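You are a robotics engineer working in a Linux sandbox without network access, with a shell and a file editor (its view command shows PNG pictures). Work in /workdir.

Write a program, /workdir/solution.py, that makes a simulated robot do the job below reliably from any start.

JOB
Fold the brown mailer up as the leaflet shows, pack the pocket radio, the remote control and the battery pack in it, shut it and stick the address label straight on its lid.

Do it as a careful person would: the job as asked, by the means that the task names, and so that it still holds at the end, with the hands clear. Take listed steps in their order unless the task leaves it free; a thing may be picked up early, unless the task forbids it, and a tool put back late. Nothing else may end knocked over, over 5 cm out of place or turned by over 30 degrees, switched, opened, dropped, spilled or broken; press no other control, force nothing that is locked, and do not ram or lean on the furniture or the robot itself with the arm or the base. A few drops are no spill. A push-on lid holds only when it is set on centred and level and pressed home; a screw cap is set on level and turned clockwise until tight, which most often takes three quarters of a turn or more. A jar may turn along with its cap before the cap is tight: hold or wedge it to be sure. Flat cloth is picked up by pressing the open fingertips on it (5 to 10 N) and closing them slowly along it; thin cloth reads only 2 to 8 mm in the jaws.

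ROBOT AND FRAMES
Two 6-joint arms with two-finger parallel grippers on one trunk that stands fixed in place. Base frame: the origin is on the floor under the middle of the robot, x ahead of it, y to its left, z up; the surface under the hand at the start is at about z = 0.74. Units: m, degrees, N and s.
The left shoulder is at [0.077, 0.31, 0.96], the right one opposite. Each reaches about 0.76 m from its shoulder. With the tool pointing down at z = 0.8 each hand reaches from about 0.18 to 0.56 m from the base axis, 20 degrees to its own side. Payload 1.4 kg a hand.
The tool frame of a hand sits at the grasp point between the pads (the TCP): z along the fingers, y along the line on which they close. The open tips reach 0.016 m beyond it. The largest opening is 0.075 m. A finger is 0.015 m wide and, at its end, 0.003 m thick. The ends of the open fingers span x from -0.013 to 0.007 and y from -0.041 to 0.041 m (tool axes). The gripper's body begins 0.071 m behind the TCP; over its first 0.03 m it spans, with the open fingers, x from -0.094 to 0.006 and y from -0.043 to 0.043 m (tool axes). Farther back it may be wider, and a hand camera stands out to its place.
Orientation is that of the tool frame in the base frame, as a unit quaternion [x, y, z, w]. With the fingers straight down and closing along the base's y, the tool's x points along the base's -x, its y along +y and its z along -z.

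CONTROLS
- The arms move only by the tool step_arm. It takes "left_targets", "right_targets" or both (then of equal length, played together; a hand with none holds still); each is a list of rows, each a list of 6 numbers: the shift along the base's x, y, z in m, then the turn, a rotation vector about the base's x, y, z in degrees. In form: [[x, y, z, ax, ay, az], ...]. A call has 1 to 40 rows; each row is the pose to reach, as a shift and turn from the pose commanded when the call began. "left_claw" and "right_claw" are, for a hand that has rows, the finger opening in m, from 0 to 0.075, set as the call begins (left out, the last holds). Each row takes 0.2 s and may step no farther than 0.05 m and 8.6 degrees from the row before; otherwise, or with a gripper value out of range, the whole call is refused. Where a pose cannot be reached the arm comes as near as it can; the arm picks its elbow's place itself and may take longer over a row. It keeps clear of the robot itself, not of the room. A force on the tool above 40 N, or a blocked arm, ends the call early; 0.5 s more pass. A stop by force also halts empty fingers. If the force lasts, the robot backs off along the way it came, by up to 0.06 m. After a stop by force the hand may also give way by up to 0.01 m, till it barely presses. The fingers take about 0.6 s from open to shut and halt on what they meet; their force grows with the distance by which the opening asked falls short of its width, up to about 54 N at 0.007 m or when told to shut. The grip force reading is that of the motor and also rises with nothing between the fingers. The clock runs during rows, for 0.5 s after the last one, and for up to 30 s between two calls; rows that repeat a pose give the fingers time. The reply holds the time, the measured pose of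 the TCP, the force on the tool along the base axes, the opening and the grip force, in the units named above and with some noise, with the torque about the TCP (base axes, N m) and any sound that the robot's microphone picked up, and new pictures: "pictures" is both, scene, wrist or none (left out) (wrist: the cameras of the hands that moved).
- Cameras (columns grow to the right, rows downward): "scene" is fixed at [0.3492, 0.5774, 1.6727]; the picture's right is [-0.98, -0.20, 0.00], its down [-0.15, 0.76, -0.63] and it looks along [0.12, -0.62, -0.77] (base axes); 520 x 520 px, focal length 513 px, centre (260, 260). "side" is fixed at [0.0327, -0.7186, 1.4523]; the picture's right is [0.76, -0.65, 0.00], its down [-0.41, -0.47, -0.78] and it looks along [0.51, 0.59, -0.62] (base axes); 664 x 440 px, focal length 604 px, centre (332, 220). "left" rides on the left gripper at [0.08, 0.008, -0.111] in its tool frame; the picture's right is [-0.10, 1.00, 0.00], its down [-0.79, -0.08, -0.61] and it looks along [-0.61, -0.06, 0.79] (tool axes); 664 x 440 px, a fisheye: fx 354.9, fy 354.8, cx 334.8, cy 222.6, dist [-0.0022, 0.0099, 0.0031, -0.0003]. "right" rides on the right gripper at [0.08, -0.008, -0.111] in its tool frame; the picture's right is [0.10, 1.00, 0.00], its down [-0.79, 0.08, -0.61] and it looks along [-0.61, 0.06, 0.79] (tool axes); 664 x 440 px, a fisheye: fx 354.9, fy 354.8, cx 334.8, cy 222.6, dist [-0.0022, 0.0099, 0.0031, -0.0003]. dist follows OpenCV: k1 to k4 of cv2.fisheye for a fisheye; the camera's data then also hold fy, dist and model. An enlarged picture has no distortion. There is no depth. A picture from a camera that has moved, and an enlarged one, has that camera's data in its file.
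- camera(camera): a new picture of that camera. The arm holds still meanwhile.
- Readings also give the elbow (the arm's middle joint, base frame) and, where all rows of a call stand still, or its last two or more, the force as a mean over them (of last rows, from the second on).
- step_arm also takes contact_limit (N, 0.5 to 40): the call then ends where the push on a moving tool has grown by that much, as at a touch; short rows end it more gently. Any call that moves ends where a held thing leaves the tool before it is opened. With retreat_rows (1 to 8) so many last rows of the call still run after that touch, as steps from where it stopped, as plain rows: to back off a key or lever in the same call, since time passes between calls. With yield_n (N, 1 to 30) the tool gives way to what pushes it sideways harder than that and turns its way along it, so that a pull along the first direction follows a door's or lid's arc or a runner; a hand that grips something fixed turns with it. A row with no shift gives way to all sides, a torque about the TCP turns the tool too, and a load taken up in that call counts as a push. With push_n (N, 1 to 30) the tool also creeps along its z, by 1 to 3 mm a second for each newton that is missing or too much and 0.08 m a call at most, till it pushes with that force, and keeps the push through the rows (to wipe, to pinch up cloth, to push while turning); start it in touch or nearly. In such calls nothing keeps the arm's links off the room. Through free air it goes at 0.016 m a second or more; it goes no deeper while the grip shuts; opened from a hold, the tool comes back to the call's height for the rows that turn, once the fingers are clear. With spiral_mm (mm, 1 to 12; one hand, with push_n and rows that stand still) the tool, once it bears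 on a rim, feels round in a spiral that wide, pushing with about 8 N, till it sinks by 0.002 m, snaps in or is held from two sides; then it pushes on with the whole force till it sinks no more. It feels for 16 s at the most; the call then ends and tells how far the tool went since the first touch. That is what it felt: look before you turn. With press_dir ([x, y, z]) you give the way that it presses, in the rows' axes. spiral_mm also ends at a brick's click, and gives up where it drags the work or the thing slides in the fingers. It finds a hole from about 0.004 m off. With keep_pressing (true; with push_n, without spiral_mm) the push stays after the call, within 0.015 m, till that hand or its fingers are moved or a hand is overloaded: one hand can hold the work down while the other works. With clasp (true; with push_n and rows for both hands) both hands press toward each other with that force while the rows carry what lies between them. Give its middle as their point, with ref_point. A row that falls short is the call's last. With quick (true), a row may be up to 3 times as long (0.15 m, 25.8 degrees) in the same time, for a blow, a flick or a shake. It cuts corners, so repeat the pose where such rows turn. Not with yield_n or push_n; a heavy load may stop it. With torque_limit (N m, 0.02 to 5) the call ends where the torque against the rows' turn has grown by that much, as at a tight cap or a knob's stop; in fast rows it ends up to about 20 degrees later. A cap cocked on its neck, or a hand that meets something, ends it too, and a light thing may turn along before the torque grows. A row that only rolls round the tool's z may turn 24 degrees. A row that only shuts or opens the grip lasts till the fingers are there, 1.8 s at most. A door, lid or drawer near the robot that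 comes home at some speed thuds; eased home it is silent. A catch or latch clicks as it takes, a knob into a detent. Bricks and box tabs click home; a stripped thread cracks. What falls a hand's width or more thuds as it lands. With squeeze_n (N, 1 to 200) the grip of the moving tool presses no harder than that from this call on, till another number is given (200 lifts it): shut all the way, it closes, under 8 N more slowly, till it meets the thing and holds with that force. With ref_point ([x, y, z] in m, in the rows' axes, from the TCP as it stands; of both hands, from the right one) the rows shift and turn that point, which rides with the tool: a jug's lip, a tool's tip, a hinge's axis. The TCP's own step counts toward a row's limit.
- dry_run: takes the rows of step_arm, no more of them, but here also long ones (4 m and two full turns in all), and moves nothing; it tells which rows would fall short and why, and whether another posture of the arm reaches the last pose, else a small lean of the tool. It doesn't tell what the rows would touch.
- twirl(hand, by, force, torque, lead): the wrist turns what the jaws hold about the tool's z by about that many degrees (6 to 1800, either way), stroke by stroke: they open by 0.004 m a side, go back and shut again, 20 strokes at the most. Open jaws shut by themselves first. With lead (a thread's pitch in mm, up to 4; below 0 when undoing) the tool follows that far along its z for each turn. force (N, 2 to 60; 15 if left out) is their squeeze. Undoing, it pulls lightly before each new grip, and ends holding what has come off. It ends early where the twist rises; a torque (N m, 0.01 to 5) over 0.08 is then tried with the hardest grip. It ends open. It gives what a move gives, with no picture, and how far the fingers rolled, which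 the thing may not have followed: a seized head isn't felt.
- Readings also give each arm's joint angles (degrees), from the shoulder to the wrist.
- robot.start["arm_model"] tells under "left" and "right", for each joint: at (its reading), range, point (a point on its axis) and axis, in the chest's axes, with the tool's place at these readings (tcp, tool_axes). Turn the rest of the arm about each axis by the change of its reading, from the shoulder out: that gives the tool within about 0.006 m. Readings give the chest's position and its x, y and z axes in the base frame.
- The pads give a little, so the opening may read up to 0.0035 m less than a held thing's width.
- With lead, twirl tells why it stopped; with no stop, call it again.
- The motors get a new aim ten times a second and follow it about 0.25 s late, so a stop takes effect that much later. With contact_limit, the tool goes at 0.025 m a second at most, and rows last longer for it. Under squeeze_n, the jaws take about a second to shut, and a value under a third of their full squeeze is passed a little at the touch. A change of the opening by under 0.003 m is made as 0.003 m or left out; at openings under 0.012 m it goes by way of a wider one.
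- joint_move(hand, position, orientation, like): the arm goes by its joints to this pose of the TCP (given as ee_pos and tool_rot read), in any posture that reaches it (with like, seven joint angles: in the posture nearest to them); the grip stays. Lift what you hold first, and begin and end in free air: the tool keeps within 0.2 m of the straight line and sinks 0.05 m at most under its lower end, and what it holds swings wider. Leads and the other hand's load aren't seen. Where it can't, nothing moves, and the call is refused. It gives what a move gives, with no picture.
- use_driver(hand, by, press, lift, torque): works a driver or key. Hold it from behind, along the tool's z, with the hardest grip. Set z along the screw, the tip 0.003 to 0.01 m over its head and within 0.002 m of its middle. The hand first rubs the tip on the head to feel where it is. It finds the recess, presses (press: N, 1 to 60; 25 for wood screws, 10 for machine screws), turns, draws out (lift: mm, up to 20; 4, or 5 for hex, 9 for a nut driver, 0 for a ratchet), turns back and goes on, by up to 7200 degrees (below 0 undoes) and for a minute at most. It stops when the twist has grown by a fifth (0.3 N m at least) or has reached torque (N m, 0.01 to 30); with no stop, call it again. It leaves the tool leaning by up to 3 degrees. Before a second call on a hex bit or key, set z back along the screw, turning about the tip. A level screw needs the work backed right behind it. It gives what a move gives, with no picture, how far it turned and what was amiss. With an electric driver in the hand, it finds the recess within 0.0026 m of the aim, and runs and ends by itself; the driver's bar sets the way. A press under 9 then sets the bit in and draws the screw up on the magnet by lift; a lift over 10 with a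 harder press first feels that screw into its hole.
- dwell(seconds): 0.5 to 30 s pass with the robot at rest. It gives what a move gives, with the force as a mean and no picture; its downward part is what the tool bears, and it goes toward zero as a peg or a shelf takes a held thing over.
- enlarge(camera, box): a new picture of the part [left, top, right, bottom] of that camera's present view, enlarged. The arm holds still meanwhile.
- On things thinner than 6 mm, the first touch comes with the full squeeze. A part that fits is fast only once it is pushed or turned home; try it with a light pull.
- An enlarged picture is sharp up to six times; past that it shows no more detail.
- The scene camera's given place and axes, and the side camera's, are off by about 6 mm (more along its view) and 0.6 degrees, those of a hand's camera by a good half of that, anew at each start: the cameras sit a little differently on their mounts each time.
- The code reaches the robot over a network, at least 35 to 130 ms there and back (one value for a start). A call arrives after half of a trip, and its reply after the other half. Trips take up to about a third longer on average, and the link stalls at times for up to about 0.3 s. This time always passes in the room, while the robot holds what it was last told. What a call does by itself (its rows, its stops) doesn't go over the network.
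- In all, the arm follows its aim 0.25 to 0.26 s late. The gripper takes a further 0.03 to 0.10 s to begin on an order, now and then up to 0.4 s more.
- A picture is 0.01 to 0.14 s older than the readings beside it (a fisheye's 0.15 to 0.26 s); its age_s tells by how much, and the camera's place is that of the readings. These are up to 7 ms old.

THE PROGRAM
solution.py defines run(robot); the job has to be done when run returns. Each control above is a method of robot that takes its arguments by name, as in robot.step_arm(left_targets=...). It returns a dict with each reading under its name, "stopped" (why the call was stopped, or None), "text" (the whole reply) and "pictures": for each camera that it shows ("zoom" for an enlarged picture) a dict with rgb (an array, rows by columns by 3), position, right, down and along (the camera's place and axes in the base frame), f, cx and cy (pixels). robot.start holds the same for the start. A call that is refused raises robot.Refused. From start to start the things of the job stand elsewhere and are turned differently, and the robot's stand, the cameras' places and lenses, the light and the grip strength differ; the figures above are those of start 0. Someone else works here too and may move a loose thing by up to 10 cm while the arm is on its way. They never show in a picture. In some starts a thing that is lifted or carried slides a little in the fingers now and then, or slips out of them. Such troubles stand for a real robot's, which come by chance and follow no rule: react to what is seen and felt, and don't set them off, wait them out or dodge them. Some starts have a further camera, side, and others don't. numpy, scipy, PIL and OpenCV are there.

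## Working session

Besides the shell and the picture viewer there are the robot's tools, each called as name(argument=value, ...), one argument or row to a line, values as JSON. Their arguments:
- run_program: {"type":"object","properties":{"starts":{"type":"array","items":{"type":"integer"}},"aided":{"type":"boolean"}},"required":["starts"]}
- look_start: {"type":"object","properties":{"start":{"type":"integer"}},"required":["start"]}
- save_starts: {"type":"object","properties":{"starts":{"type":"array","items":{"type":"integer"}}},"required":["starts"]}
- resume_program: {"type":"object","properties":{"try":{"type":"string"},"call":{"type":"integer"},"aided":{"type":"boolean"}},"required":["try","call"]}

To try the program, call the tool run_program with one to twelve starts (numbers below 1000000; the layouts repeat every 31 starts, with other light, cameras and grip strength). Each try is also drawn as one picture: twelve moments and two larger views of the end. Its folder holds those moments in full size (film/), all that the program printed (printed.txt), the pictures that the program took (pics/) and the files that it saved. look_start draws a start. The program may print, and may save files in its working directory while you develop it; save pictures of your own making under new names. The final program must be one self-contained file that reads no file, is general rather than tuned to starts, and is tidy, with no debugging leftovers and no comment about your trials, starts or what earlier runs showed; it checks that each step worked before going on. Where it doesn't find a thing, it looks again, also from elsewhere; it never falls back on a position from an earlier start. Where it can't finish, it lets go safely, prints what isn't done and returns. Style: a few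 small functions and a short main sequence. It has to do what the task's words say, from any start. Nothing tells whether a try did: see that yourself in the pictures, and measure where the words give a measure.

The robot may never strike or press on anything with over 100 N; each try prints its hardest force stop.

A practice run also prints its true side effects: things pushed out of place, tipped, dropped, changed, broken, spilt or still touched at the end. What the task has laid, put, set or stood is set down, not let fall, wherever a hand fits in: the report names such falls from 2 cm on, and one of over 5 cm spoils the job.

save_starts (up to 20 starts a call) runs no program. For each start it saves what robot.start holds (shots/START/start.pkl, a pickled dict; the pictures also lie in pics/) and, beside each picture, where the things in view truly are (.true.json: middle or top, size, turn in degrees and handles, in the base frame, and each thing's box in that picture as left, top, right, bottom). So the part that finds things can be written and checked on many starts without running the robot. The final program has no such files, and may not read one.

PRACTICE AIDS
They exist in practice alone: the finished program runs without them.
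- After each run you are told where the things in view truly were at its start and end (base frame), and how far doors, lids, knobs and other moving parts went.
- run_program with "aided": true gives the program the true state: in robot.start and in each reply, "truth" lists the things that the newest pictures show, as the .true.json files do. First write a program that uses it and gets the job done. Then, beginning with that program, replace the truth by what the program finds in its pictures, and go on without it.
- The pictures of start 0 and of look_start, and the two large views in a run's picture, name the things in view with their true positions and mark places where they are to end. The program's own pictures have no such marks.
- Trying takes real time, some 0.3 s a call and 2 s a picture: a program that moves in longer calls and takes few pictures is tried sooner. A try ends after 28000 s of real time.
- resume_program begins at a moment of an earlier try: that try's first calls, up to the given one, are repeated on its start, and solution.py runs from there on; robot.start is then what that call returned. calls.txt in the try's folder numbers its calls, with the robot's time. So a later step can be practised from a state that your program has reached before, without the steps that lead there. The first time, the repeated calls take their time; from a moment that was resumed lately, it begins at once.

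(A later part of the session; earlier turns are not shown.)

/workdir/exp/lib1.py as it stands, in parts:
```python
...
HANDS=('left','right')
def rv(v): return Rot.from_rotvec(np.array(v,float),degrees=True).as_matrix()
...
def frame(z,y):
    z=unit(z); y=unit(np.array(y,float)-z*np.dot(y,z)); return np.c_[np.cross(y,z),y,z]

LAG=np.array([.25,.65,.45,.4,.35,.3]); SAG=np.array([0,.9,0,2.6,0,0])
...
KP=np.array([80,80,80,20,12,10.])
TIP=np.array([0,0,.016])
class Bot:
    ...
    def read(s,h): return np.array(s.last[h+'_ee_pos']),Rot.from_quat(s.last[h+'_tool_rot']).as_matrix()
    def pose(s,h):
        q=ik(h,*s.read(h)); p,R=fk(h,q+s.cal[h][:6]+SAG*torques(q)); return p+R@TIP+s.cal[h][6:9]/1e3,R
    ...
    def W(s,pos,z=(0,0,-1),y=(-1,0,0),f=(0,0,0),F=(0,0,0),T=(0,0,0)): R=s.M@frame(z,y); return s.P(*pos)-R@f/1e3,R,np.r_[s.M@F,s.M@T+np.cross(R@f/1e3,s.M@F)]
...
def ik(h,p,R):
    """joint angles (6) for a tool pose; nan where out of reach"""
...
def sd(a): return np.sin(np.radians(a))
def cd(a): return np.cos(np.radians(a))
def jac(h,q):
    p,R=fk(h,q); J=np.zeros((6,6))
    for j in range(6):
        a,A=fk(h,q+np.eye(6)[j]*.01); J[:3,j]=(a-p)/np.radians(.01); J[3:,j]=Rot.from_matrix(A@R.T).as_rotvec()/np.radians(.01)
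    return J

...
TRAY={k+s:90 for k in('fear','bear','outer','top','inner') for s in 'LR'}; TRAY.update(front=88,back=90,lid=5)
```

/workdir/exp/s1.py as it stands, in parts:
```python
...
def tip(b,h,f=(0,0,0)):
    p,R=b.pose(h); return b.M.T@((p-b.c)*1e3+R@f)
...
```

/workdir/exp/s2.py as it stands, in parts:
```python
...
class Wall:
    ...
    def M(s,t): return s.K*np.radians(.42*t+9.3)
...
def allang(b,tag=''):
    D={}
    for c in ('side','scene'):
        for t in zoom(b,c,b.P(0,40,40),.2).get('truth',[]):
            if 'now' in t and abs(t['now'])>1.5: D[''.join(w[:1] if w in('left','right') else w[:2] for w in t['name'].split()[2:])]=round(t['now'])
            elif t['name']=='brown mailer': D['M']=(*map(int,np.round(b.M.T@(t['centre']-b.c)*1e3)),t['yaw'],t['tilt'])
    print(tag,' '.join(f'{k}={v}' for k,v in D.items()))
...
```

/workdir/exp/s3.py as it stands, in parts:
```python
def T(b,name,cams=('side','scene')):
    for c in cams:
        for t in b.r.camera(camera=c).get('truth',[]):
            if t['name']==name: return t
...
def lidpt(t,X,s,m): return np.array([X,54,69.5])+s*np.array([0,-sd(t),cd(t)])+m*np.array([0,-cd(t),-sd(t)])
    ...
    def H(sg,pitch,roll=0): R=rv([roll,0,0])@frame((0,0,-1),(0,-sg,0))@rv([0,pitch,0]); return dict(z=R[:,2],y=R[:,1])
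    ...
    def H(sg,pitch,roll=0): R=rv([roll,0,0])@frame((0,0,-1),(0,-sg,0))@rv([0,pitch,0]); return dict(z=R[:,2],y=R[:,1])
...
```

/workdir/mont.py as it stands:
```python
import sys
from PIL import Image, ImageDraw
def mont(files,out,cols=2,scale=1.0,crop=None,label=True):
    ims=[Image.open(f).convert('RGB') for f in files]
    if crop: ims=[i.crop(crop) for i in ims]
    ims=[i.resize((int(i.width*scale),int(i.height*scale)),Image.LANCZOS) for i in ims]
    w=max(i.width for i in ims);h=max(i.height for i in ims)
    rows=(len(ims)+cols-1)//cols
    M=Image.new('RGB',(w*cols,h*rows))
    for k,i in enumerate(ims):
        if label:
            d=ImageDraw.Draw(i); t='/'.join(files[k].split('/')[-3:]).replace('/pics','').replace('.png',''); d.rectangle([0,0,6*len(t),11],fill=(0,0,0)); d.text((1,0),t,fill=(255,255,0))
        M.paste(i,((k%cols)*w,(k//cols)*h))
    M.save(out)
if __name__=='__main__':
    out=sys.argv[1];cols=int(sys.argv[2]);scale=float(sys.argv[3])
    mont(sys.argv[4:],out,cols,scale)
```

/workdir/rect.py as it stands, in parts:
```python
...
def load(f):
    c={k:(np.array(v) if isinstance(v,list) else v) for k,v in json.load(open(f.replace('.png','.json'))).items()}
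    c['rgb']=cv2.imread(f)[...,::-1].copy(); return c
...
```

resume_program(
  try="runs/086_start14",
  call=402,
  aided=true,
)

```text
start 14: the program ran to its end; ended at 543 s after 38 calls; force stops 0; side effects: none; picture: runs/091_start14/film.png
truly, at the start (base frame, m): brown mailer middle [0.376, -0.081, 0.741], turned -82.0 degrees; pocket radio middle [0.334, 0.216, 0.748], turned -82.0 degrees; brown mailer inside top [0.38, -0.08, 0.743], turned -82.0 degrees; remote control middle [0.462, 0.275, 0.748], turned -116.0 degrees; battery pack middle [0.545, 0.192, 0.748], turned -96.0 degrees; address label middle [0.449, -0.428, 0.815], turned -71.0 degrees; brown mailer front wall middle [0.289, -0.093, 0.741], turned to 0.0 degrees (shut 90.0, open 0.0); brown mailer right front ear middle [0.306, -0.21, 0.741], turned to -0.0 degrees (shut 90.0, open 0.0); brown mailer right outer wall middle [0.393, -0.212, 0.741], turned to -0.0 degrees (shut 90.0, open 0.0); brown mailer left front ear middle [0.274, 0.025, 0.741], turned to -0.0 degrees (shut 90.0, open 0.0); brown mailer right wall top middle [0.398, -0.249, 0.741], turned to 0.0 degrees (shut 90.0, open 0.0); brown mailer back wall middle [0.463, -0.069, 0.741], turned to -0.0 degrees (shut 90.0, open 0.0); brown mailer left outer wall middle [0.358, 0.05, 0.741], turned to -0.0 degrees (shut 90.0, open 0.0); brown mailer right back ear middle [0.477, -0.187, 0.741], turned to 0.0 degrees (shut 90.0, open 0.0); brown mailer right inner wall middle [0.403, -0.286, 0.741], turned to 0.0 degrees (shut 90.0, open 0.0); brown mailer left wall top middle [0.353, 0.087, 0.741], turned to 0.0 degrees (shut 90.0, open 0.0)
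truly, at the end (base frame, m): brown mailer middle [0.454, 0.013, 0.741], turned -73.0 degrees; pocket radio middle [0.454, 0.023, 0.766], turned -74.0 degrees; brown mailer inside top [0.457, 0.014, 0.743], turned -73.0 degrees; remote control middle [0.447, 0.024, 0.751], turned -73.0 degrees; battery pack middle [0.566, 0.188, 0.748], turned -98.0 degrees; address label middle [0.449, -0.428, 0.815], turned -71.0 degrees; brown mailer left lid wing middle [0.423, 0.095, 0.807], turned to 88.7 degrees (shut 90.0, open 0.0); brown mailer left wall top middle [0.426, 0.104, 0.809], turned to 92.2 degrees (shut 90.0, open 0.0); brown mailer lid middle [0.458, 0.015, 0.83], turned to 65.3 degrees (shut 90.0, open 0.0); brown mailer tuck flap middle [0.384, -0.008, 0.843], turned to 40.1 degrees (shut 90.0, open 0.0); brown mailer left inner wall middle [0.427, 0.1, 0.776], turned to 87.2 degrees (shut 90.0, open 0.0); brown mailer left outer wall middle [0.425, 0.107, 0.776], turned to 89.6 degrees (shut 90.0, open 0.0); brown mailer left back ear middle [0.454, 0.113, 0.774], turned to 89.5 degrees (shut 90.0, open 0.0); brown mailer front wall middle [0.403, -0.003, 0.775], turned to 91.1 degrees (shut 90.0, open 0.0); brown mailer back wall middle [0.505, 0.029, 0.776], turned to 91.1 degrees (shut 90.0, open 0.0); brown mailer right lid wing middle [0.474, -0.072, 0.807], turned to 88.7 degrees (shut 90.0, open 0.0)
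truly, parts that move: brown mailer front wall turns from 90 (shut) to 0 (open) degrees: 0 at the start, 0 to 91.2 on the way, 91.1 at the end; brown mailer right front ear turns from 90 (shut) to 0 (open) degrees: -0 at the start, -0 to 89.5 on the way, 89.5 at the end; brown mailer right outer wall turns from 90 (shut) to 0 (open) degrees: -0 at the start, -0 to 89.6 on the way, 89.6 at the end; brown mailer left front ear turns from 90 (shut) to 0 (open) degrees: -0 at the start, -0 to -0 on the way, -0 at the end; brown mailer right wall top turns from 90 (shut) to 0 (open) degrees: 0 at the start, 0 to 85.4 on the way, 85.4 at the end; brown mailer back wall turns from 90 (shut) to 0 (open) degrees: -0 at the start, -0 to 91.1 on the way, 91.1 at the end; brown mailer left outer wall turns from 90 (shut) to 0 (open) degrees: -0 at the start, -0 to 89.6 on the way, 89.6 at the end; brown mailer right back ear turns from 90 (shut) to 0 (open) degrees: 0 at the start, 0 to 0 on the way, 0 at the end
(87, 46, [-89.0, 43.0]) [ 13. -83.  54.] [ 2. 52. 48.]  M=(1, -6, 2, -92.0, 0) tufl=49 bawa=91 frwa=91 li=86 lbaea=90 lliwi=89 rfrea=90 linwa=87 lwato=92 louwa=90 rliwi=89 rwato=85
(60, 24, [-125.0, 150.0]) [  14. -125.  151.] [ 1. 56. 48.]  M=(1, -5, 1, -92.0, 0) bawa=91 li=67 tufl=24 lbaea=90 lliwi=89 linwa=87 lwato=92 louwa=90 frwa=91 rliwi=89 rinwa=94 rwato=85
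(64, 24, [-108.0, 86.0]) [  16. -117.   82.] [ 2. 57. 48.]  M=(1, -3, 1, -91.0, 0) bawa=91 tufl=27 li=67 frwa=91 lbaea=90 lliwi=89 linwa=87 lwato=92 louwa=90 rliwi=89 rinwa=94 rwato=85
(55, 80, [-75.0, 78.0]) [ 28. -89.  66.] [-2. 67. 49.]  M=(-1, 11, 1, -84.0, 0) bawa=91 tufl=43 li=66 frwa=91 lbaea=90 lliwi=89 lwato=92 linwa=87 rliwi=89 louwa=90 rinwa=94 rfrea=90
(45, 115, [-38.0, 77.0]) [ 26. -40.  70.] [-6. 75. 49.]  M=(-1, 20, 1, -80.0, 0) bawa=91 tufl=87 frwa=91 li=47 rliwi=88 rfrea=90 lbaea=90 rwato=85 lliwi=88 lwato=92 linwa=87 rinwa=94
(55, 115, [-38.0, 54.0]) [ 20. -35.  54.] [-7. 72. 50.]  M=(-3, 17, 2, -80.0, 0) bawa=91 frwa=91 tufl=102 li=50 rfrea=90 rliwi=88 rwato=85 rinwa=94 lbaea=90 rouwa=90 lliwi=88 lwato=92
over [ 17. -42.  52.] [-60.  25. 126.]  M=(-16, 36, 1, -73.0, 0) frwa=91 lliwi=88 tufl=64 li=52 lwato=92 rfrea=90 linwa=87 louwa=90 lbaea=90 rliwi=88 rinwa=94 rwato=85
press [ 20. -47.  48.] [-58.  22. 107.]  M=(-16, 36, 1, -73.0, 0) frwa=91 lliwi=88 lwato=92 li=57 tufl=56 linwa=87 louwa=90 lbaea=90 rfrea=90 bawa=91 rliwi=88
(72, 100, [-70.0, 150.0]) [165. -70. 149.] [-60.   7.  99.]  M=(-16, 36, 1, -73.0, 0) lliwi=89 lwato=92 li=68 linwa=87 louwa=90 lbaea=90 tufl=40 frwa=91 bawa=91 rliwi=89 rwato=85
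shut [165. -70. 149.] [-58.  -1.  76.]  M=(-16, 36, 1, -73.0, 0) lwato=92 lliwi=89 linwa=87 louwa=90 li=87 lbaea=90 frwa=91 tufl=40 bawa=91 rliwi=89 rwato=85 rinwa=94
hard [165. -70. 150.] [-58.   3.  74.]  M=(-16, 36, 1, -73.0, 0) lwato=92 lliwi=89 linwa=87 li=87 louwa=90 lbaea=90 frwa=91 tufl=40 bawa=91 rliwi=89 rwato=85 rinwa=94
rest [165. -70. 150.] [-59. -10. 134.]  M=(-16, 36, 1, -73.0, 0) lliwi=89 lwato=92 li=65 tufl=40 linwa=87 louwa=90 lbaea=90 frwa=91 bawa=91 rliwi=89 rwato=85 rfrea=90
```

```bash
cd /workdir; ls runs/091_start14/pics/*.png | tr '\n' ' '; python3 mont.py v/a.png 4 0.55 $(ls runs/091_start14/pics/*_zoom.png | sed -n '5,16p')
```

```text
runs/091_start14/pics/470_zoom.png runs/091_start14/pics/471_zoom.png runs/091_start14/pics/473_zoom.png runs/091_start14/pics/474_zoom.png runs/091_start14/pics/476_zoom.png runs/091_start14/pics/477_zoom.png runs/091_start14/pics/479_zoom.png runs/091_start14/pics/480_zoom.png runs/091_start14/pics/482_zoom.png runs/091_start14/pics/483_zoom.png runs/091_start14/pics/485_zoom.png runs/091_start14/pics/486_zoom.png runs/091_start14/pics/488_zoom.png runs/091_start14/pics/489_zoom.png runs/091_start14/pics/491_zoom.png runs/091_start14/pics/492_zoom.png runs/091_start14/pics/495_zoom.png runs/091_start14/pics/496_zoom.png runs/091_start14/pics/498_zoom.png runs/091_start14/pics/499_zoom.png runs/091_start14/pics/501_zoom.png runs/091_start14/pics/502_zoom.png runs/091_start14/pics/504_zoom.png runs/091_start14/pics/505_zoom.png runs/091_start14/pics/507_zoom.png runs/091_start14/pics/508_zoom.png 
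```

View /workdir/v/a.png

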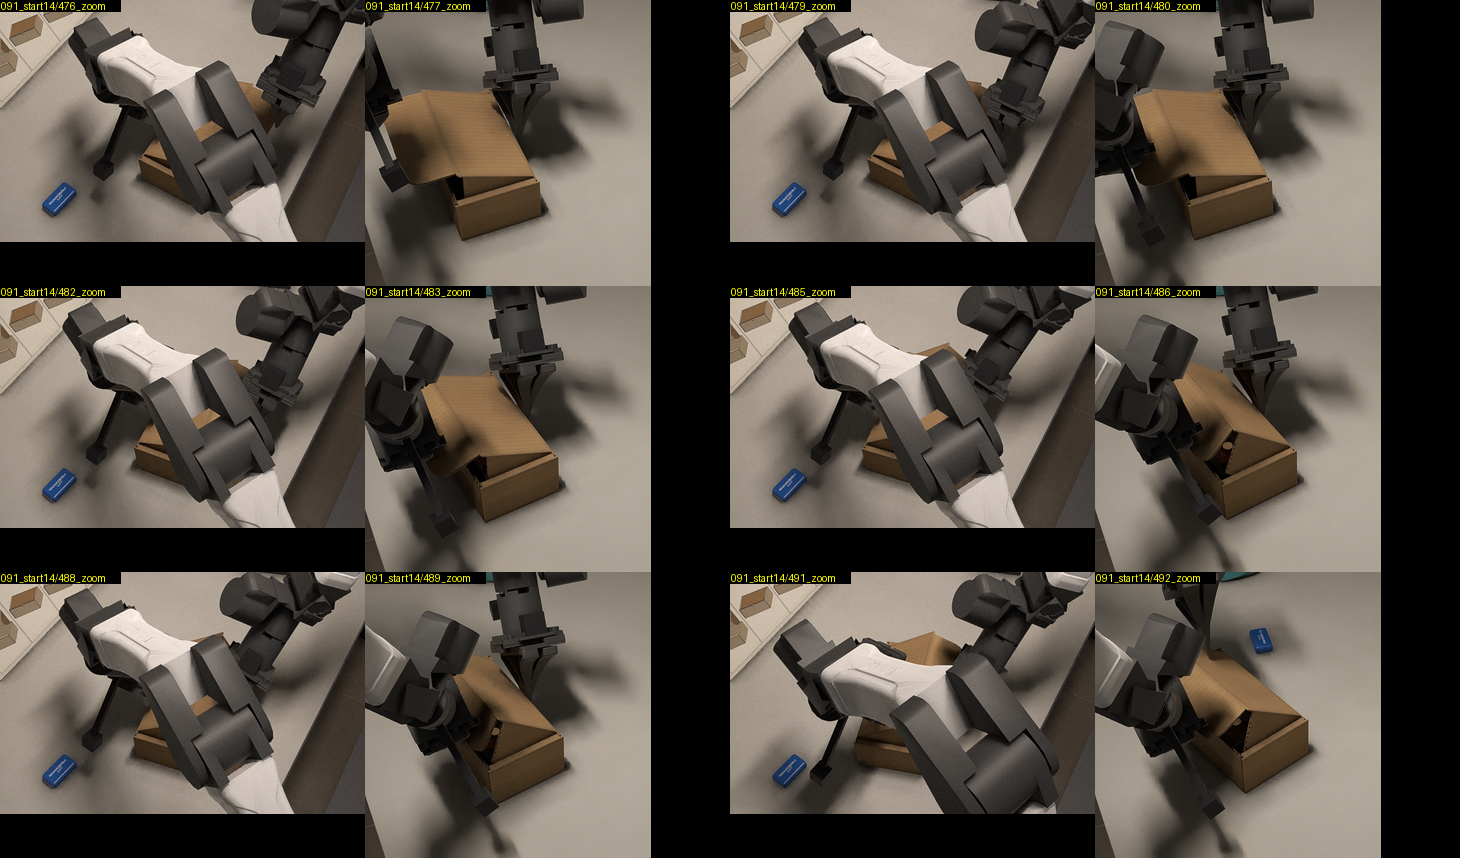

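```bash
cd /workdir; cut -c1-150 runs/088_start14/printed.txt; cut -c1-150 runs/087_start14/printed.txt; cut -c1-130 runs/086_start14/printed.txt; cat exp/s1.py | head -60
```

```text
(87, 46, [-89.0, 43.0]) [ -2. -83.  56.] [ 4. -5.  9.] [ 3. 52. 47.]  M=(2, -7, 2, -93.0, 0) tufl=46 bawa=91 frwa=91 li=87 lbaea=90 lliwi=89 linwa=87 
(60, 24, [-122.0, 150.0]) [   0. -123.  151.] [-0. -0. -2.] [ 2. 55. 49.]  M=(2, -6, 1, -93.0, 0) bawa=91 li=66 tufl=23 lbaea=90 lliwi=89 lwato=92 lin
(66.2, 22.8, [-107.0, 102.0]) [   3. -113.  100.] [ 3. -3. -0.] [ 2. 55. 49.]  M=(2, -5, 1, -92.0, 0) bawa=91 tufl=23 li=66 lbaea=90 frwa=91 lliwi=89 
(62, 60, [-91.0, 92.0]) [ 14. -96.  85.] [ 4. -8.  2.] [ 4. 60. 50.]  M=(6, 4, 1, -89.0, 0) bawa=91 tufl=42 li=64 frwa=91 lbaea=90 lliwi=89 lwato=92 l
(58, 83, [-74.0, 81.0]) [ 18. -81.  74.] [ 1. -6.  2.] [ 4. 64. 50.]  M=(6, 9, 1, -87.0, 0) bawa=91 tufl=61 li=62 frwa=91 lbaea=90 lliwi=89 lwato=92 l
(52, 103, [-53.0, 75.0]) [ 14. -42.  74.] [ 0. -3.  1.] [ 4. 64. 51.]  M=(7, 8, 1, -87.0, 0) bawa=91 tufl=105 frwa=91 li=47 lbaea=90 rliwi=88 lliwi=88
(45, 120, [-36.0, 74.0]) [ 13. -22.  74.] [ 1. -4.  0.] [ 2. 58. 50.]  M=(7, 3, 1, -85.0, 0) bawa=91 tufl=127 frwa=91 li=41 rliwi=88 lbaea=90 rwato=85
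(55, 60, [-108.0, 102.0]) [  -1. -109.  101.] [-2.  2. -0.] [ 2. 62. 51.]  M=(5, 4, 1, -86.0, 0) bawa=90 li=41 tufl=70 lbaea=90 frwa=91 lliwi=88 lwato
41.2 69.5
(41.2, 69.5, [-46.0, 140.0]) [ -1. -46. 140.] [-0. -1.  2.] [ 2. 61. 51.]  M=(5, 4, 1, -86.0, 0) tufl=70 bawa=90 li=41 lbaea=90 lliwi=88 lwato=92 linw
(39.2, 82, [-41.0, 137.0]) [  1. -41. 134.] [ 1. -3.  1.] [ 2. 59. 51.]  M=(6, 3, 1, -86.0, 0) tufl=82 bawa=90 li=42 lbaea=90 lliwi=88 lwato=92 linwa=
(48, 113, [-37.0, 110.0]) [ 11. -23. 108.] [ 2. -6.  1.] [ 3. 52. 50.]  M=(8, -3, 2, -85.0, 0) tufl=135 bawa=90 li=45 frwa=91 rliwi=88 lbaea=90 lliwi=
(67, 110, [-47.0, 79.0]) [ 11. -19.  91.] [ 1. -3.  2.] [ 4. 51. 50.]  M=(8, -4, 1, -85.0, 0) tufl=141 bawa=90 li=45 frwa=91 rliwi=88 lliwi=88 lbaea=9
(67, 105, [-72.0, 80.0]) [ -0. -72.  80.] [-0.  1. -2.] [ 2. 57. 51.]  M=(7, -2, 1, -85.0, 0) bawa=90 tufl=80 frwa=91 li=46 lbaea=90 lliwi=88 lwato=92
((88, 8), [-101.0, 72.0]) [  5. -97.  75.] [1. 1. 4.] [ 0. 58. 48.]  M=(0, -2, 2, -92.0, 0) tufl=6 bawa=91 li=88 frwa=90 lliwi=89 linwa=87 lwato=92 lo
((88, 32), [-96.0, 52.0]) [  7. -90.  57.] [ 1. -3.  7.] [ 0. 57. 48.]  M=(0, -2, 2, -92.0, 0) tufl=34 bawa=91 frwa=91 li=87 lliwi=89 linwa=87 lwato=9
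((85, 60), [-83.0, 40.0]) [  2. -82.  48.] [ 2. -6.  7.] [ 1. 59. 48.]  M=(1, 0, 2, -93.0, 0) tufl=51 bawa=91 frwa=91 li=86 lliwi=89 linwa=87 lwato=92
((78, 81), [-70.0, 46.0]) [  3. -71.  52.] [ 0. -7.  1.] [ 3. 62. 49.]  M=(3, 6, 2, -93.0, 1) tufl=53 bawa=91 frwa=91 li=86 lliwi=89 linwa=87 lwato=92
((64, 95), [-62.0, 70.0]) [ 10. -40.  82.] [ 1. -2. -1.] [ 2. 57. 49.]  M=(6, -1, 2, -88.0, 0) bawa=91 tufl=26 li=86 frwa=91 lliwi=89 rwato=85 rliwi=8
((52, 108), [-50.0, 89.0]) [ 14. -10. 106.] [ 1. -1. -2.] [ 5. 39. 49.]  M=(8, -17, 1, -88.0, 0) bawa=91 li=71 tufl=26 rliwi=89 rwato=85 frwa=91 lliwi
((50, 114), [-44.0, 90.0]) [ 13.  -1. 111.] [ 2. -3.  0.] [ 3. 32. 48.]  M=(8, -25, 1, -86.0, 0) bawa=91 li=70 tufl=26 rliwi=89 rwato=85 lliwi=89 linw
((61, 112), [-48.0, 71.0]) [ 8. -2. 99.] [ 0. -0.  2.] [ 4. 32. 48.]  M=(8, -25, 1, -86.0, 0) li=70 bawa=91 rliwi=89 tufl=26 rwato=85 lliwi=89 frwa=91
rest [ -2. -54.  92.] [-1.  1.  2.] [ 4. 53. 50.]  M=(3, -51, 1, -90.0, 0) li=74 bawa=91 tufl=26 frwa=91 rliwi=89 rwato=85 lliwi=89 lwato=92 rinwa=94 
down [  3. -22.  84.] [0. 0. 0.] [-199.   48.  139.]  M=(0, -5, 1, -91.0, 0) li=82 frwa=89 rwato=85 rliwi=89 bawa=91 rinwa=94 rfre
up [  7. -43. 188.] [0. 0. 0.] [-199.   48.  139.]  M=(2, -9, 1, -92.0, 0) li=57 rliwi=88 lwato=92 rwato=85 lliwi=88 frwa=89 louwa
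stop [  7. -34. 187.] [0. 0. 0.] [ 0. 58. 48.]  M=(0, -2, 1, -92.0, 0) bawa=91 li=57 lliwi=88 linwa=87 lwato=92 louwa=90 frwa=89 r
(72, 16) [  7. -90. 108.] [0. 0. 0.] [ 0. 58. 48.]  M=(0, -2, 2, -92.0, 0) tufl=2 bawa=91 li=76 frwa=89 lliwi=89 linwa=87 lwato=92
(76, 40) [ 10. -84.  79.] [0. 0. 0.] [ 1. 54. 48.]  M=(1, -4, 1, -92.0, 0) tufl=2 bawa=91 li=88 frwa=90 lliwi=89 linwa=87 lwato=92
(62, 70) [ 11. -56.  94.] [0. 0. 0.] [ 3. 46. 48.]  M=(4, -12, 1, -90.0, 0) bawa=91 li=79 frwa=90 lliwi=89 rliwi=89 rwato=85 linwa
(52, 98) [ 14. -27. 101.] [0. 0. 0.] [ 4. 38. 48.]  M=(5, -19, 1, -90.0, 0) bawa=91 li=69 rliwi=89 frwa=90 rwato=85 lliwi=89 linwa
(50, 114) [ 18. -12.  99.] [0. 0. 0.] [ 5. 31. 48.]  M=(5, -27, 1, -90.0, 0) bawa=91 li=68 rliwi=89 rwato=85 frwa=90 lliwi=89 rinw
(61, 112) [11. -8. 90.] [0. 0. 0.] [ 5. 31. 47.]  M=(5, -27, 1, -90.0, 0) li=68 bawa=91 rliwi=89 rwato=85 frwa=90 rinwa=94 lliwi=8
rest [  1. -53.  89.] [0. 0. 0.] [ 3. 54. 52.]  M=(5, -38, 1, -92.0, 0) li=79 bawa=91 frwa=90 rliwi=89 rwato=85 lliwi=89 lwato=92 
def drag(b,c,yaw):
    W=b.W; HL=dict(z=tilt(20,50)); HR=dict(z=tilt(20,130))
    b.go(left=[W((-120,0,120),**HL)],right=[W((120,0,120),**HR)],left_claw=0,right_claw=0)
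    b.go(left=[W((-120,0,15),**HL)],right=[W((120,0,15),**HR)])
    b.go(left=[W((-120,0,2),**HL),W((-120,0,2),F=(0,0,-6),**HL)],right=[W((120,0,2),**HR),W((120,0,2),F=(0,0,-6),**HR)],step=.005)
    b.c=np.array([*c,.74]); b.M=rv([0,0,yaw])
    b.go(left=[W((-120,0,2),F=(0,0,-6),**HL)],right=[W((120,0,2),F=(0,0,-6),**HR)],step=.006,hold=1); b.show('left'); b.show('right')
    b.go(left=[W((-120,0,2),**HL),W((-120,0,100),**HL)],right=[W((120,0,2),**HR),W((120,0,100),**HR)])
    b.locate()
def press(b,h,pos,N=20,**H):
    x,y,z=pos
    b.go(**{h:[b.W((x,y,110),**H),b.W((x,y,z+12),**H)],h+'_claw':0})
    b.go(**{h:[b.W(pos,**H),b.W(pos,F=(0,0,-N),**H)]},step=.005)
def ori(roll,pitch,y):
    """box-frame axes: start straight down with closing axis y, pitch about y's line, then lean along it"""
    R=frame((0,0,-1),y); R=R@rv([roll,0,0])@rv([0,pitch,0]); return dict(z=R[:,2],y=R[:,1])
def peek(b,h,tag='',box=(230,150,430,300),f=(0,0,0)):
    r=b.r.enlarge(camera=h,box=list(box)); o=''
    for t in r.get('truth',[]):
        if 'now' in t and abs(t['now'])>.6: o+=' %s=%.0f'%(''.join(w[:1] if w in('left','right') else w[:2] for w in t['name'].split()[2:]),t['now'])
    p,R=b.pose(h); print(tag,'tip',np.round(b.M.T@((p-b.c)*1e3+R@f),1),'rot',np.round(Rot.from_matrix(b.M.T@R@b.aim[h][1].T@b.M).as_rotvec(degrees=True),1),'F',np.round(b.M.T@b.last[h+'_ft_force']),o)

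def tip(b,h,f=(0,0,0)):
    p,R=b.pose(h); return b.M.T@((p-b.c)*1e3+R@f)
def angles(b,cam,box=(130,50,530,350)):
    r=b.r.enlarge(camera=cam,box=list(box))
    return ' '.join('%s=%.0f'%(''.join(w[:1] if w in('left','right') else w[:2] for w in t['name'].split()[2:]),t['now']) for t in r.get('truth',[]) if 'now' in t and abs(t['now'])>.6)
def hold(b,h,xy,N=12,**H):
    x,y=xy
    b.go(**{h:[b.W((x,y,110),**H),b.W((x,y,18),**H)],h+'_claw':0})
    b.go(**{h:[b.W((x,y,1),**H)]},step=.005); z=tip(b,h)[2]
    b.go(**{h:[b.W((x,y,z),F=(0,0,-N),**H)]}); print('hold',np.round(tip(b,h),1),np.round(b.M.T@b.last[h+'_ft_force']))
def pinch_roll(b,h,hinge,out,L,pitch,sy,N=20,sq=14,top=36,gap=3,share=.5,see=True):
    W=b.W; out=np.array([*out,0.]); ax=np.cross(out,[0,0,1]); f=np.array([0,-sy*37.5,0])
    def H(t,f=f): R=rv(ax*t)@frame((0,0,-1),out*sy)@rv([0,pitch,0]); return dict(z=R[:,2],y=R[:,1],f=f)
    p=np.array([*hinge,0.])+out*(L+gap-75); up=np.array([0,0,1.]); T=-ax*N*share*.075
    b.go(**{h:[W(p+up*50,**H(-2)),W(p+up*16,**H(-2))],h+'_claw':.075})
    b.go(**{h:[W(p+up*2,**H(-2))]},step=.005); z=tip(b,h,f)[2]; p=p+up*z
    b.go(**{h:[W(p,F=(0,0,-N),T=T,**H(-2))]}); o=[round(tip(b,h,f)[2],1),round(tip(b,h,-f)[2],1)]
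    r=b.go(**{h:[W(p,F=(0,0,-N),T=T,**H(-2,f*.95))]*2,h+'_claw':(L-14)/1e3},squeeze_n=sq,hold=3); op=r[h+'_opening']*1e3; g=f*op/75; o+=[op]
    p=tip(b,h,g); t0=-2
    for t in sorted({10,top}):
        r=b.go(**{h:[W(p,F=(0,0,-N),T=ax*0,**H(t0,g))]*(t0<0)+[W(p,F=(0,0,-N),T=ax*.2,**H(u,g)) for u in np.linspace(t0,t,int(abs(t-t0)/2)+1)]},step=.004); t0=t
        ok=r[h+'_opening']*1e3>L-10; o+=[t,r[h+'_opening']*1e3,angles(b,h,(180,120,480,330)) if see else '']
        if not ok: break
    b.go(**{h:[W(p,**H(t,g))],h+'_claw':.075},hold=2)
    b.go(**{h:[W(p+up*25+out*10,**H(t,g)),W(p+up*60+out*10,**H(t/3,g))]}); print((pitch,N,sq,share),*o); return ok
def regrip(b,h,hinge,out,pitch,sy,th,top,N=18,sq=12):
    """wall rests at th; inner finger on the base, roll again"""
    W=b.W; out=np.array([*out,0.]); ax=np.cross(out,[0,0,1]); f=np.array([0,-sy*37.5,0]); up=np.array([0,0,1.])
    def H(t,f=f): R=rv(ax*t)@frame((0,0,-1),out*sy)@rv([0,pitch,0]); return dict(z=R[:,2],y=R[:,1],f=f)
    p=np.array([*hinge,0.])-out*(75-67.5*cd(th)-7)
    b.go(**{h:[W(p+up*70,**H(2)),W(p+up*16,**H(2))],h+'_claw':.075})
    b.go(**{h:[W(p+up*2,**H(2))]},step=.005); p=p+up*tip(b,h,f)[2]
    b.go(**{h:[W(p,F=(0,0,-N),**H(2))]})
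    r=b.go(**{h:[W(p,F=(0,0,-N),**H(2,f*.9))]*2,h+'_claw':.05},squeeze_n=sq,hold=3); op=r[h+'_opening']*1e3; g=f*op/75; print('regrip',op,angles(b,h))
    p=tip(b,h,g)
    r=b.go(**{h:[W(p,F=(0,0,-N),T=ax*.25,**H(u,g)) for u in np.linspace(2,top,int(top/3)+1)]},step=.006); print('  ',r[h+'_opening'],angles(b,h))
    b.go(**{h:[W(p,**H(top,g))],h+'_claw':.075},hold=2)
    b.go(**{h:[W(p+up*30+out*5,**H(top/2,g)),W(p+up*70,**H(0,g))]}); print('  rest',angles(b,h))
```

```bash
cd /workdir
cat > exp/s4.py <<'E'
def HH(sg,pitch,roll=0): R=rv([roll,0,0])@frame((0,0,-1),(0,-sg,0))@rv([0,pitch,0]); return dict(z=R[:,2],y=R[:,1])
def shut(b,X=-4):
    h,o='right','left'; W=b.W; H=lambda pitch,roll=0:HH(1,pitch,roll)
    def P(t,ph,off=0,k=0,d=50,roll=14):
        a=t+ph; u=np.array([0,-sd(a),cd(a)]); n=np.array([0,cd(a),sd(a)]); N=.45*np.radians(np.clip(ph,0,.47*ph+4))/(d/1e3)
        return W(lidpt(t,X,105,0)+u*d+n*(3+off),F=k*(-n*N-u*N*.3),**H(-25,roll))
    def show(tag): print(tag,np.round(tip(b,h)),np.round(tip(b,o)),end=' '); allang(b)
    p,Q,F=b.aim[o]; D={h:np.zeros(3),o:np.zeros(3)}
    def go(way,t,ph,back=True,g=0,**k):
        b.ang=dict(TRAY,lid=t,flap=ph,wingL=88,wingR=88); goal={h:way[-1][0],o:p-b.M[:,1]*.002}
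        if back: k[o]=[(p+D[o],Q,np.r_[-b.M[:,1]*max(0,w[2][:3]@b.M[:,1]-.7),0,0,0]) for w in way[-1:]]
        b.go(**{h:[(a+D[h],c,d) for a,c,d in way]},**dict(dict(step=.005,hold=1),**k)); show((t,ph,np.round(b.M.T@(way[-1][0]-b.c)*1e3).tolist(),np.round(b.M.T@D[h]*1e3).tolist(),np.round(b.M.T@D[o]*1e3).tolist()))
        for a in D: D[a]=D[a]+g*(goal[a]-b.pose(a)[0])
    go([P(t,ph,0,1) for t,ph in ((57,0),(70,2),(80,4),(88,8),(88,20),(88,32),(87,48))],87,46,step=.008,hold=8)
    go([P(88,22),P(70,22),P(60,20,12),W((X,-125,150),**H(-25,5))],60,24,step=.012)
    E=lambda Y,z,F,roll,pitch=-22:W((X,Y,z),F=(0,F,-.1*F),**H(pitch,roll))
    go([E(-125,96,0,4),E(-113,96,0,4)],64,24,step=.012)
    for Y,z,F,r,t,ph in ((-104,92,4.5,5,64,35),(-95,87,5.3,7,62,55),(-82,82,4.5,10,57,75),(-66,79,3.5,14,50,95),(-50,79,3,17,47,110),(-36,79,2.7,18,45,120)):
        go([E(Y,z,F,r)],t,ph,g=.6)
    go([E(-36,62,2.7,15),E(-38,50,2.7,12,-35)],55,115)
    L=lambda t,off=0,F=0,X=-66,s=62:W(lidpt(t,X,s,-4-off),F=(0,0,-F),**HH(-1,-50,0))
    b.go(left=[(p+b.M@[0,.015,0],Q,F*0),(p+b.M@[-.08,.02,.06],Q,F*0),L(45,15)],right=[E(-40,50,1,12,-35)],step=.015); show('over')
    b.ang=dict(TRAY,lid=70,flap=105,wingL=88,wingR=88); D[h]*=0
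    b.go(left=[L(55,0,1),L(72,0,3)],step=.005,hold=2); show('press')
    go([E(-44,72,0,15,-35),E(-70,105,0,18,-35),W((X+150,-70,150),**H(-42,10))],72,100,False,step=.008)
    b.ang=dict(TRAY,lid=90,flap=90,wingL=88,wingR=88)
    b.go(left=[L(80,0,3),L(90,0,6)],step=.005,hold=2); show('shut')
    b.go(left=[L(90,0,14)],hold=10); show('hard')
    b.go(left=[L(90),L(90,60)],step=.01,hold=10); show('rest')
E
./mk e42 402
```

```text
shut 633 n=34 lfing:back=0@0 lfing:lid=1@0 rfing:flap=1@25
shut 634 n=15 lfing:back=0@0 lfing:lid=1@0 rfing:flap=0@5 rhand:flap=1@0
shut 636 n=7 lfing:back=0@0 lfing:lid=1@0
shut 638 n=3 lfing:back=0@0 lfing:lid=1@0 rfing:flap=1@1
shut 639 n=8 rfing:front=0@3 rhand:lid=1@5 rhand:flap=1@6
Traceback (most recent call last):
AttributeError: 'float' object has no attribute 'any'
```

```bash
cd /workdir; sed -i 's/for Y,z,F,r,t,ph in/for Y,z,N,r,t,ph in/; s/go(\[E(Y,z,F,r)\],t,ph,g=.6)/go([E(Y,z,N,r)],t,ph,g=.6)/' exp/s4.py; ./mk e42 402
```

```text
shut 633 n=34 lfing:back=0@0 lfing:lid=1@0 rfing:flap=1@25
shut 634 n=15 lfing:back=0@0 lfing:lid=1@0 rfing:flap=0@5 rhand:flap=1@0
shut 636 n=7 lfing:back=0@0 lfing:lid=1@0
shut 638 n=3 lfing:back=0@0 lfing:lid=1@0 rfing:flap=1@1
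shut 639 n=8 rfing:front=0@3 rhand:lid=1@5 rhand:flap=1@6
shut 641 n=12 rfing:front=1@0 rfing:flap=0@1 rhand:lid=0@0 rhand:flap=0@0 rfing:lid=1@1
shut 643 n=12 LR=27@8 lfing:lid=1@8
shut 644 n=30 rfing:lid=0@0 rfing:flap=0@1 LR=19@2
shut 646 n=7 lfing:lid=0@4
shut 647 n=12 lfing:lid=0@0
shut 648 n=20 lfing:lid=0@0
dry ok 50 calls
```

resume_program(
  try="runs/086_start14",
  call=402,
  aided=true,
)

```text
start 14: the program ran to its end; ended at 548 s after 50 calls; force stops 0; side effects: none; picture: runs/092_start14/film.png
truly, at the start (base frame, m): brown mailer middle [0.376, -0.081, 0.741], turned -82.0 degrees; pocket radio middle [0.334, 0.216, 0.748], turned -82.0 degrees; brown mailer inside top [0.38, -0.08, 0.743], turned -82.0 degrees; remote control middle [0.462, 0.275, 0.748], turned -116.0 degrees; battery pack middle [0.545, 0.192, 0.748], turned -96.0 degrees; address label middle [0.449, -0.428, 0.815], turned -71.0 degrees; brown mailer front wall middle [0.289, -0.093, 0.741], turned to 0.0 degrees (shut 90.0, open 0.0); brown mailer right front ear middle [0.306, -0.21, 0.741], turned to -0.0 degrees (shut 90.0, open 0.0); brown mailer right outer wall middle [0.393, -0.212, 0.741], turned to -0.0 degrees (shut 90.0, open 0.0); brown mailer left front ear middle [0.274, 0.025, 0.741], turned to -0.0 degrees (shut 90.0, open 0.0); brown mailer right wall top middle [0.398, -0.249, 0.741], turned to 0.0 degrees (shut 90.0, open 0.0); brown mailer back wall middle [0.463, -0.069, 0.741], turned to -0.0 degrees (shut 90.0, open 0.0); brown mailer left outer wall middle [0.358, 0.05, 0.741], turned to -0.0 degrees (shut 90.0, open 0.0); brown mailer right back ear middle [0.477, -0.187, 0.741], turned to 0.0 degrees (shut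 90.0, open 0.0); brown mailer right inner wall middle [0.403, -0.286, 0.741], turned to 0.0 degrees (shut 90.0, open 0.0); brown mailer left wall top middle [0.353, 0.087, 0.741], turned to 0.0 degrees (shut 90.0, open 0.0)
truly, at the end (base frame, m): brown mailer middle [0.421, -0.023, 0.741], turned -71.0 degrees; pocket radio middle [0.423, -0.012, 0.766], turned -73.0 degrees; remote control middle [0.415, -0.011, 0.751], turned -72.0 degrees; battery pack middle [0.566, 0.188, 0.748], turned -98.0 degrees; address label middle [0.449, -0.428, 0.815], turned -71.0 degrees; brown mailer left wall top middle [0.391, 0.068, 0.809], turned to 93.1 degrees (shut 90.0, open 0.0); brown mailer left lid wing middle [0.388, 0.059, 0.808], turned to 88.1 degrees (shut 90.0, open 0.0); brown mailer left outer wall middle [0.39, 0.071, 0.776], turned to 89.6 degrees (shut 90.0, open 0.0); brown mailer left inner wall middle [0.392, 0.065, 0.776], turned to 87.2 degrees (shut 90.0, open 0.0); brown mailer left back ear middle [0.419, 0.077, 0.774], turned to 89.5 degrees (shut 90.0, open 0.0); brown mailer lid middle [0.426, -0.021, 0.831], turned to 64.3 degrees (shut 90.0, open 0.0); brown mailer tuck flap middle [0.36, -0.043, 0.833], turned to 66.0 degrees (shut 90.0, open 0.0); brown mailer right lid wing middle [0.444, -0.107, 0.808], turned to 88.6 degrees (shut 90.0, open 0.0); brown mailer back wall middle [0.472, -0.006, 0.776], turned to 91.0 degrees (shut 90.0, open 0.0); brown mailer right wall top middle [0.452, -0.113, 0.81], turned to 85.4 degrees (shut 90.0, open 0.0); brown mailer right front ear middle [0.423, -0.122, 0.774], turned to 89.5 degrees (shut 90.0, open 0.0)
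truly, parts that move: brown mailer front wall turns from 90 (shut) to 0 (open) degrees: 0 at the start, 0 to 91.2 on the way, 89.4 at the end; brown mailer right front ear turns from 90 (shut) to 0 (open) degrees: -0 at the start, -0 to 89.5 on the way, 89.5 at the end; brown mailer right outer wall turns from 90 (shut) to 0 (open) degrees: -0 at the start, -0 to -0 on the way, -0 at the end; brown mailer left front ear turns from 90 (shut) to 0 (open) degrees: -0 at the start, -0 to -0 on the way, -0 at the end; brown mailer right wall top turns from 90 (shut) to 0 (open) degrees: 0 at the start, 0 to 85.4 on the way, 85.4 at the end; brown mailer back wall turns from 90 (shut) to 0 (open) degrees: -0 at the start, -0 to 91.1 on the way, 91 at the end; brown mailer left outer wall turns from 90 (shut) to 0 (open) degrees: -0 at the start, -0 to 89.6 on the way, 89.6 at the end; brown mailer right back ear turns from 90 (shut) to 0 (open) degrees: 0 at the start, 0 to 0 on the way, 0 at the end
=32 li=63 frwa=91 lbaea=90 lliwi=89 lwato=92 linwa=87 louwa=90 rliwi=89 rinwa=94 rwato=85
(62, 55, [-4.0, -95.0, 87.0], [-4.0, 0.0, 1.0], [-3.0, 1.0, 1.0]) [  6. -96.  85.] [-0. 60. 51.]  M=(3, 4, 1, -89.0, 0) bawa=91 tufl=37 li=62 frwa=91 lbaea=90 lliwi=89 lwato=92 linwa=87 louwa=90 rliwi=89 rinwa=94 rwato=85
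(57, 75, [-4.0, -82.0, 82.0], [-10.0, 1.0, 2.0], [-3.0, -1.0, 0.0]) [  4. -90.  77.] [-2. 65. 50.]  M=(0, 9, 1, -89.0, 0) bawa=91 tufl=45 li=62 frwa=91 lbaea=90 lliwi=89 lwato=92 linwa=87 louwa=90 rliwi=89 rinwa=94 rwato=85
(50, 95, [-4.0, -66.0, 79.0], [-15.0, 6.0, 5.0], [-2.0, -5.0, -0.0]) [  0. -80.  73.] [-2. 71. 51.]  M=(-1, 14, 2, -90.0, 0) bawa=90 tufl=52 li=61 frwa=91 lbaea=90 lliwi=89 lwato=92 linwa=87 louwa=90 rliwi=89 rinwa=94 rwato=85
(47, 110, [-4.0, -50.0, 79.0], [-18.0, 14.0, 8.0], [-1.0, -13.0, -1.0]) [ -6. -42.  80.] [-4. 72. 51.]  M=(-5, 14, 1, -91.0, 0) bawa=90 tufl=97 frwa=91 li=41 lbaea=90 lliwi=88 lwato=92 linwa=87 rliwi=88 louwa=90 rwato=85 rfrea=90
(45, 120, [-4.0, -36.0, 79.0], [-17.0, 10.0, 8.0], [1.0, -21.0, -1.0]) [ -9. -32.  82.] [-3. 58. 51.]  M=(-5, 0, 1, -93.0, 0) bawa=90 tufl=118 frwa=91 li=32 lbaea=90 lliwi=87 rliwi=87 lwato=92 linwa=87 rwato=85 louwa=90
(55, 115, [-4.0, -38.0, 50.0], [-14.0, 7.0, 6.0], [2.0, -21.0, -2.0]) [-30. -25.  78.] [-2. 60. 51.]  M=(-4, -1, 3, -93.0, 1) bawa=90 tufl=128 frwa=91 li=37 lliwi=88 lwato=92 linwa=87 lbaea=90 louwa=90 rliwi=88 rwato=85 rinwa=94
over [-15. -33.  63.] [-66.  25. 126.]  M=(8, 12, 1, -88.0, 0) tufl=114 frwa=90 lliwi=88 lwato=92 li=50 linwa=87 louwa=90 lbaea=90 bawa=90 rliwi=88 rfrea=90 rwato=85
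press [-15. -33.  63.] [-63.  22. 107.]  M=(8, 12, 1, -88.0, 0) lliwi=88 tufl=114 frwa=90 lwato=92 li=50 linwa=87 louwa=90 lbaea=90 bawa=90 rliwi=88 rfrea=90 rwato=85
(72, 100, [146.0, -70.0, 150.0], [0.0, 0.0, 0.0], [2.0, -21.0, -2.0]) [148. -69. 150.] [-68.   5.  96.]  M=(19, 6, 1, -72.0, 0) lliwi=88 lwato=92 lbaea=90 linwa=87 louwa=90 li=46 bawa=90 tufl=66 rliwi=88 frwa=89 rwato=85 rfrea=90
shut [147. -69. 150.] [-70.  -2.  74.]  M=(20, 6, 1, -72.0, 0) lwato=92 lliwi=89 lbaea=90 louwa=90 linwa=87 li=76 bawa=91 frwa=89 tufl=66 rwato=85 rfrea=90 rliwi=89
hard [147. -69. 150.] [-71.  -1.  72.]  M=(20, 6, 1, -72.0, 0) lwato=93 lliwi=88 lbaea=90 louwa=90 linwa=87 li=76 bawa=91 frwa=89 tufl=66 rwato=85 rfrea=90 rliwi=89
rest [147. -69. 150.] [-66.  -9. 132.]  M=(22, 5, 1, -71.0, 0) lwato=93 lliwi=88 louwa=90 linwa=87 lbaea=90 li=64 tufl=66 rliwi=89 bawa=91 rwato=85 rfrea=90 frwa=89
```

```bash
cd /workdir; cat > force.py <<'E'
import sys,pickle,numpy as np
exec(open('exp/lib1.py').read())
run,t0=sys.argv[1],float(sys.argv[2])
S=pickle.load(open(f'runs/{run}_start14/state.pkl','rb'))
for t,s in S:
    if t<t0: continue
    cmd,lag,aim,c,M,last=pickle.loads(s); o='%.1f'%t
    for h in HANDS:
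        p,R=np.array(last[h+'_ee_pos']),Rot.from_quat(last[h+'_tool_rot']).as_matrix()
        q=ik(h,p,R); dq=ik(h,*cmd[h])-q; J=jac(h,q); Jt=J[:3]+np.cross(J[3:].T,R@TIP).T
        w=1/(LAG*KP); F=np.linalg.lstsq(Jt.T*w[:,None],KP*np.radians(dq-lag[h]*.7)*w,rcond=None)[0]
        o+='  %s tip%s F%s'%(h[0],np.round(M.T@(p+R@TIP-c)*1e3),np.round(M.T@F,1))
    print(o)
E
python3 force.py 092 500 | head -12; echo; python3 force.py 089 537 | head -8; echo; python3 force.py 086 470
```

```text
506.4  l tip[ 3. 52. 48.] F[-1.9 -2.8  2.4]  r tip[-14. -84.  58.] F[ -4.3   7.1 -10.9]
510.1  l tip[ 1. 55. 49.] F[-0.9  0.2  1.4]  r tip[ -12. -128.  152.] F[ 0.4 -0.3  1.1]
512.2  l tip[ 1. 55. 49.] F[-1.   0.1  1.4]  r tip[ -11. -117.   95.] F[ 0.4 -0.1  1.2]
513.5  l tip[ 4. 56. 49.] F[-1.6 -3.9  2. ]  r tip[  -5. -106.   92.] F[-2.   5.3 -2. ]
515.0  l tip[-1. 60. 51.] F[-2.2 -5.6  1.5]  r tip[ -2. -98.  87.] F[-3.8  7.  -3.6]
516.8  l tip[-2. 64. 51.] F[-1.6 -5.5  1. ]  r tip[ -3. -92.  78.] F[-4.9  8.1 -4.3]
518.6  l tip[-3. 71. 51.] F[-1.5 -6.4  1.2]  r tip[ -7. -82.  75.] F[-5.1  9.5 -4.3]
520.6  l tip[-4. 72. 51.] F[-1.3 -7.5  1.3]  r tip[-14. -43.  82.] F[-4.1  6.3 -2.6]
521.9  l tip[-3. 58. 51.] F[-1.1 -6.3  1.3]  r tip[-16. -34.  85.] F[-3.3  5.7 -2.6]
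524.2  l tip[-3. 60. 51.] F[-0.9 -6.5  1.3]  r tip[-37. -26.  82.] F[-1.5  3.5 -4.5]
527.9  l tip[-66.  25. 124.] F[-0.3 -0.6  0.4]  r tip[-22. -35.  67.] F[ 1.2  0.7 -2. ]
531.0  l tip[-63.  22. 105.] F[-1.5 -4.9 -4.5]  r tip[-22. -35.  67.] F[ 1.1  0.9 -2.2]

537.3  l tip[ 1. 57. 51.] F[-0.7 -0.2  0.8]  r tip[ -8. -74.  83.] F[-0.4  0.2 -0.5]
540.2  l tip[ 2. 59. 51.] F[-0.7 -0.1  0.8]  r tip[ -7. -56. 124.] F[0.  0.1 0.3]
542.3  l tip[ 2. 59. 51.] F[-0.9 -0.3  1.1]  r tip[ -6. -39. 105.] F[-0.3  2.5 -1.1]
543.8  l tip[ 2. 59. 51.] F[-0.8 -0.2  0.7]  r tip[ -7. -42.  96.] F[-0.5  2.7 -1.9]
545.3  l tip[ 2. 59. 51.] F[-0.8 -0.2  0.7]  r tip[ -7. -44.  83.] F[-0.5  1.8 -1.1]
547.8  l tip[ 2. 59. 51.] F[-0.7 -0.2  0.6]  r tip[ -8. -73.  82.] F[ 0.2 -0.3  0.6]
551.3  l tip[-202.   57.  139.] F[ 0.2  0.1 -0.3]  r tip[ -8. -73.  82.] F[ 0.1 -0.2  0.6]
553.7  l tip[-202.   56.  139.] F[ 0.2  0.1 -0.2]  r tip[ -8. -17. 133.] F[-0.5  1.2 -1.7]

475.0  l tip[-82. -25.  80.] F[-0.1 -0.3 -1.6]  r tip[ 80. -33.  85.] F[ 0.3 -1.1 -0.4]
476.7  l tip[-90. -15. 109.] F[ 0.2 -1.6  0.2]  r tip[ 84. -21. 113.] F[-0.  -0.5 -0.6]
477.9  l tip[-89. -17. 108.] F[ 0.1  0.1 -1. ]  r tip[ 84. -22. 113.] F[ 0.  -0.  -0.9]
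480.0  l tip[-160.  -51.  130.] F[-0.   0.3 -1.5]  r tip[156. -55. 135.] F[-0.1  0.6 -0.5]
485.1  l tip[-200.   46.  139.] F[-0.3  0.1  0.2]  r tip[  1.  33. 162.] F[0.5 0.  0.6]
490.9  l tip[-200.   46.  139.] F[-0.3  0.   0.2]  r tip[ -4. -22.  88.] F[ 2.6 -3.4 -1.5]
494.4  l tip[-200.   47.  139.] F[-0.3 -0.   0.4]  r tip[ -0. -43. 191.] F[ 0.2  0.1 -0.9]
497.1  l tip[-0. 76. 86.] F[-0.2 -0.2  0.4]  r tip[  1. -35. 190.] F[ 0.4 -0.3  0.1]
498.8  l tip[-1. 58. 49.] F[-0.7 -0.7  0.9]  r tip[  1. -35. 190.] F[ 0.4 -0.3  0.1]
504.0  l tip[-1. 58. 48.] F[-0.8 -0.9  1.2]  r tip[ -0. -91. 111.] F[ 1.3 -1.3  0.1]
506.3  l tip[ 0. 53. 49.] F[-0.6 -2.8  0.9]  r tip[  3. -85.  82.] F[-0.2  1.6 -1.6]
508.2  l tip[ 3. 45. 48.] F[-1.1 -3.4  1.3]  r tip[  4. -57.  98.] F[ 0.4  1.  -0.8]
510.3  l tip[ 4. 37. 48.] F[-0.6 -2.7  1.4]  r tip[  7. -28. 104.] F[ 0.4  0.3 -0.2]
512.0  l tip[ 5. 30. 48.] F[-0.4 -2.1  0.5]  r tip[ 11. -12. 102.] F[-0.1  0.6 -0.6]
513.9  l tip[ 5. 30. 48.] F[-0.5 -2.2  0.6]  r tip[ 4. -9. 94.] F[ 0.1 -0.1 -1.5]
516.2  l tip[ 3. 54. 53.] F[-0.4  0.7  0. ]  r tip[ -6. -54.  92.] F[ 2.6 -3.6  0.5]
```

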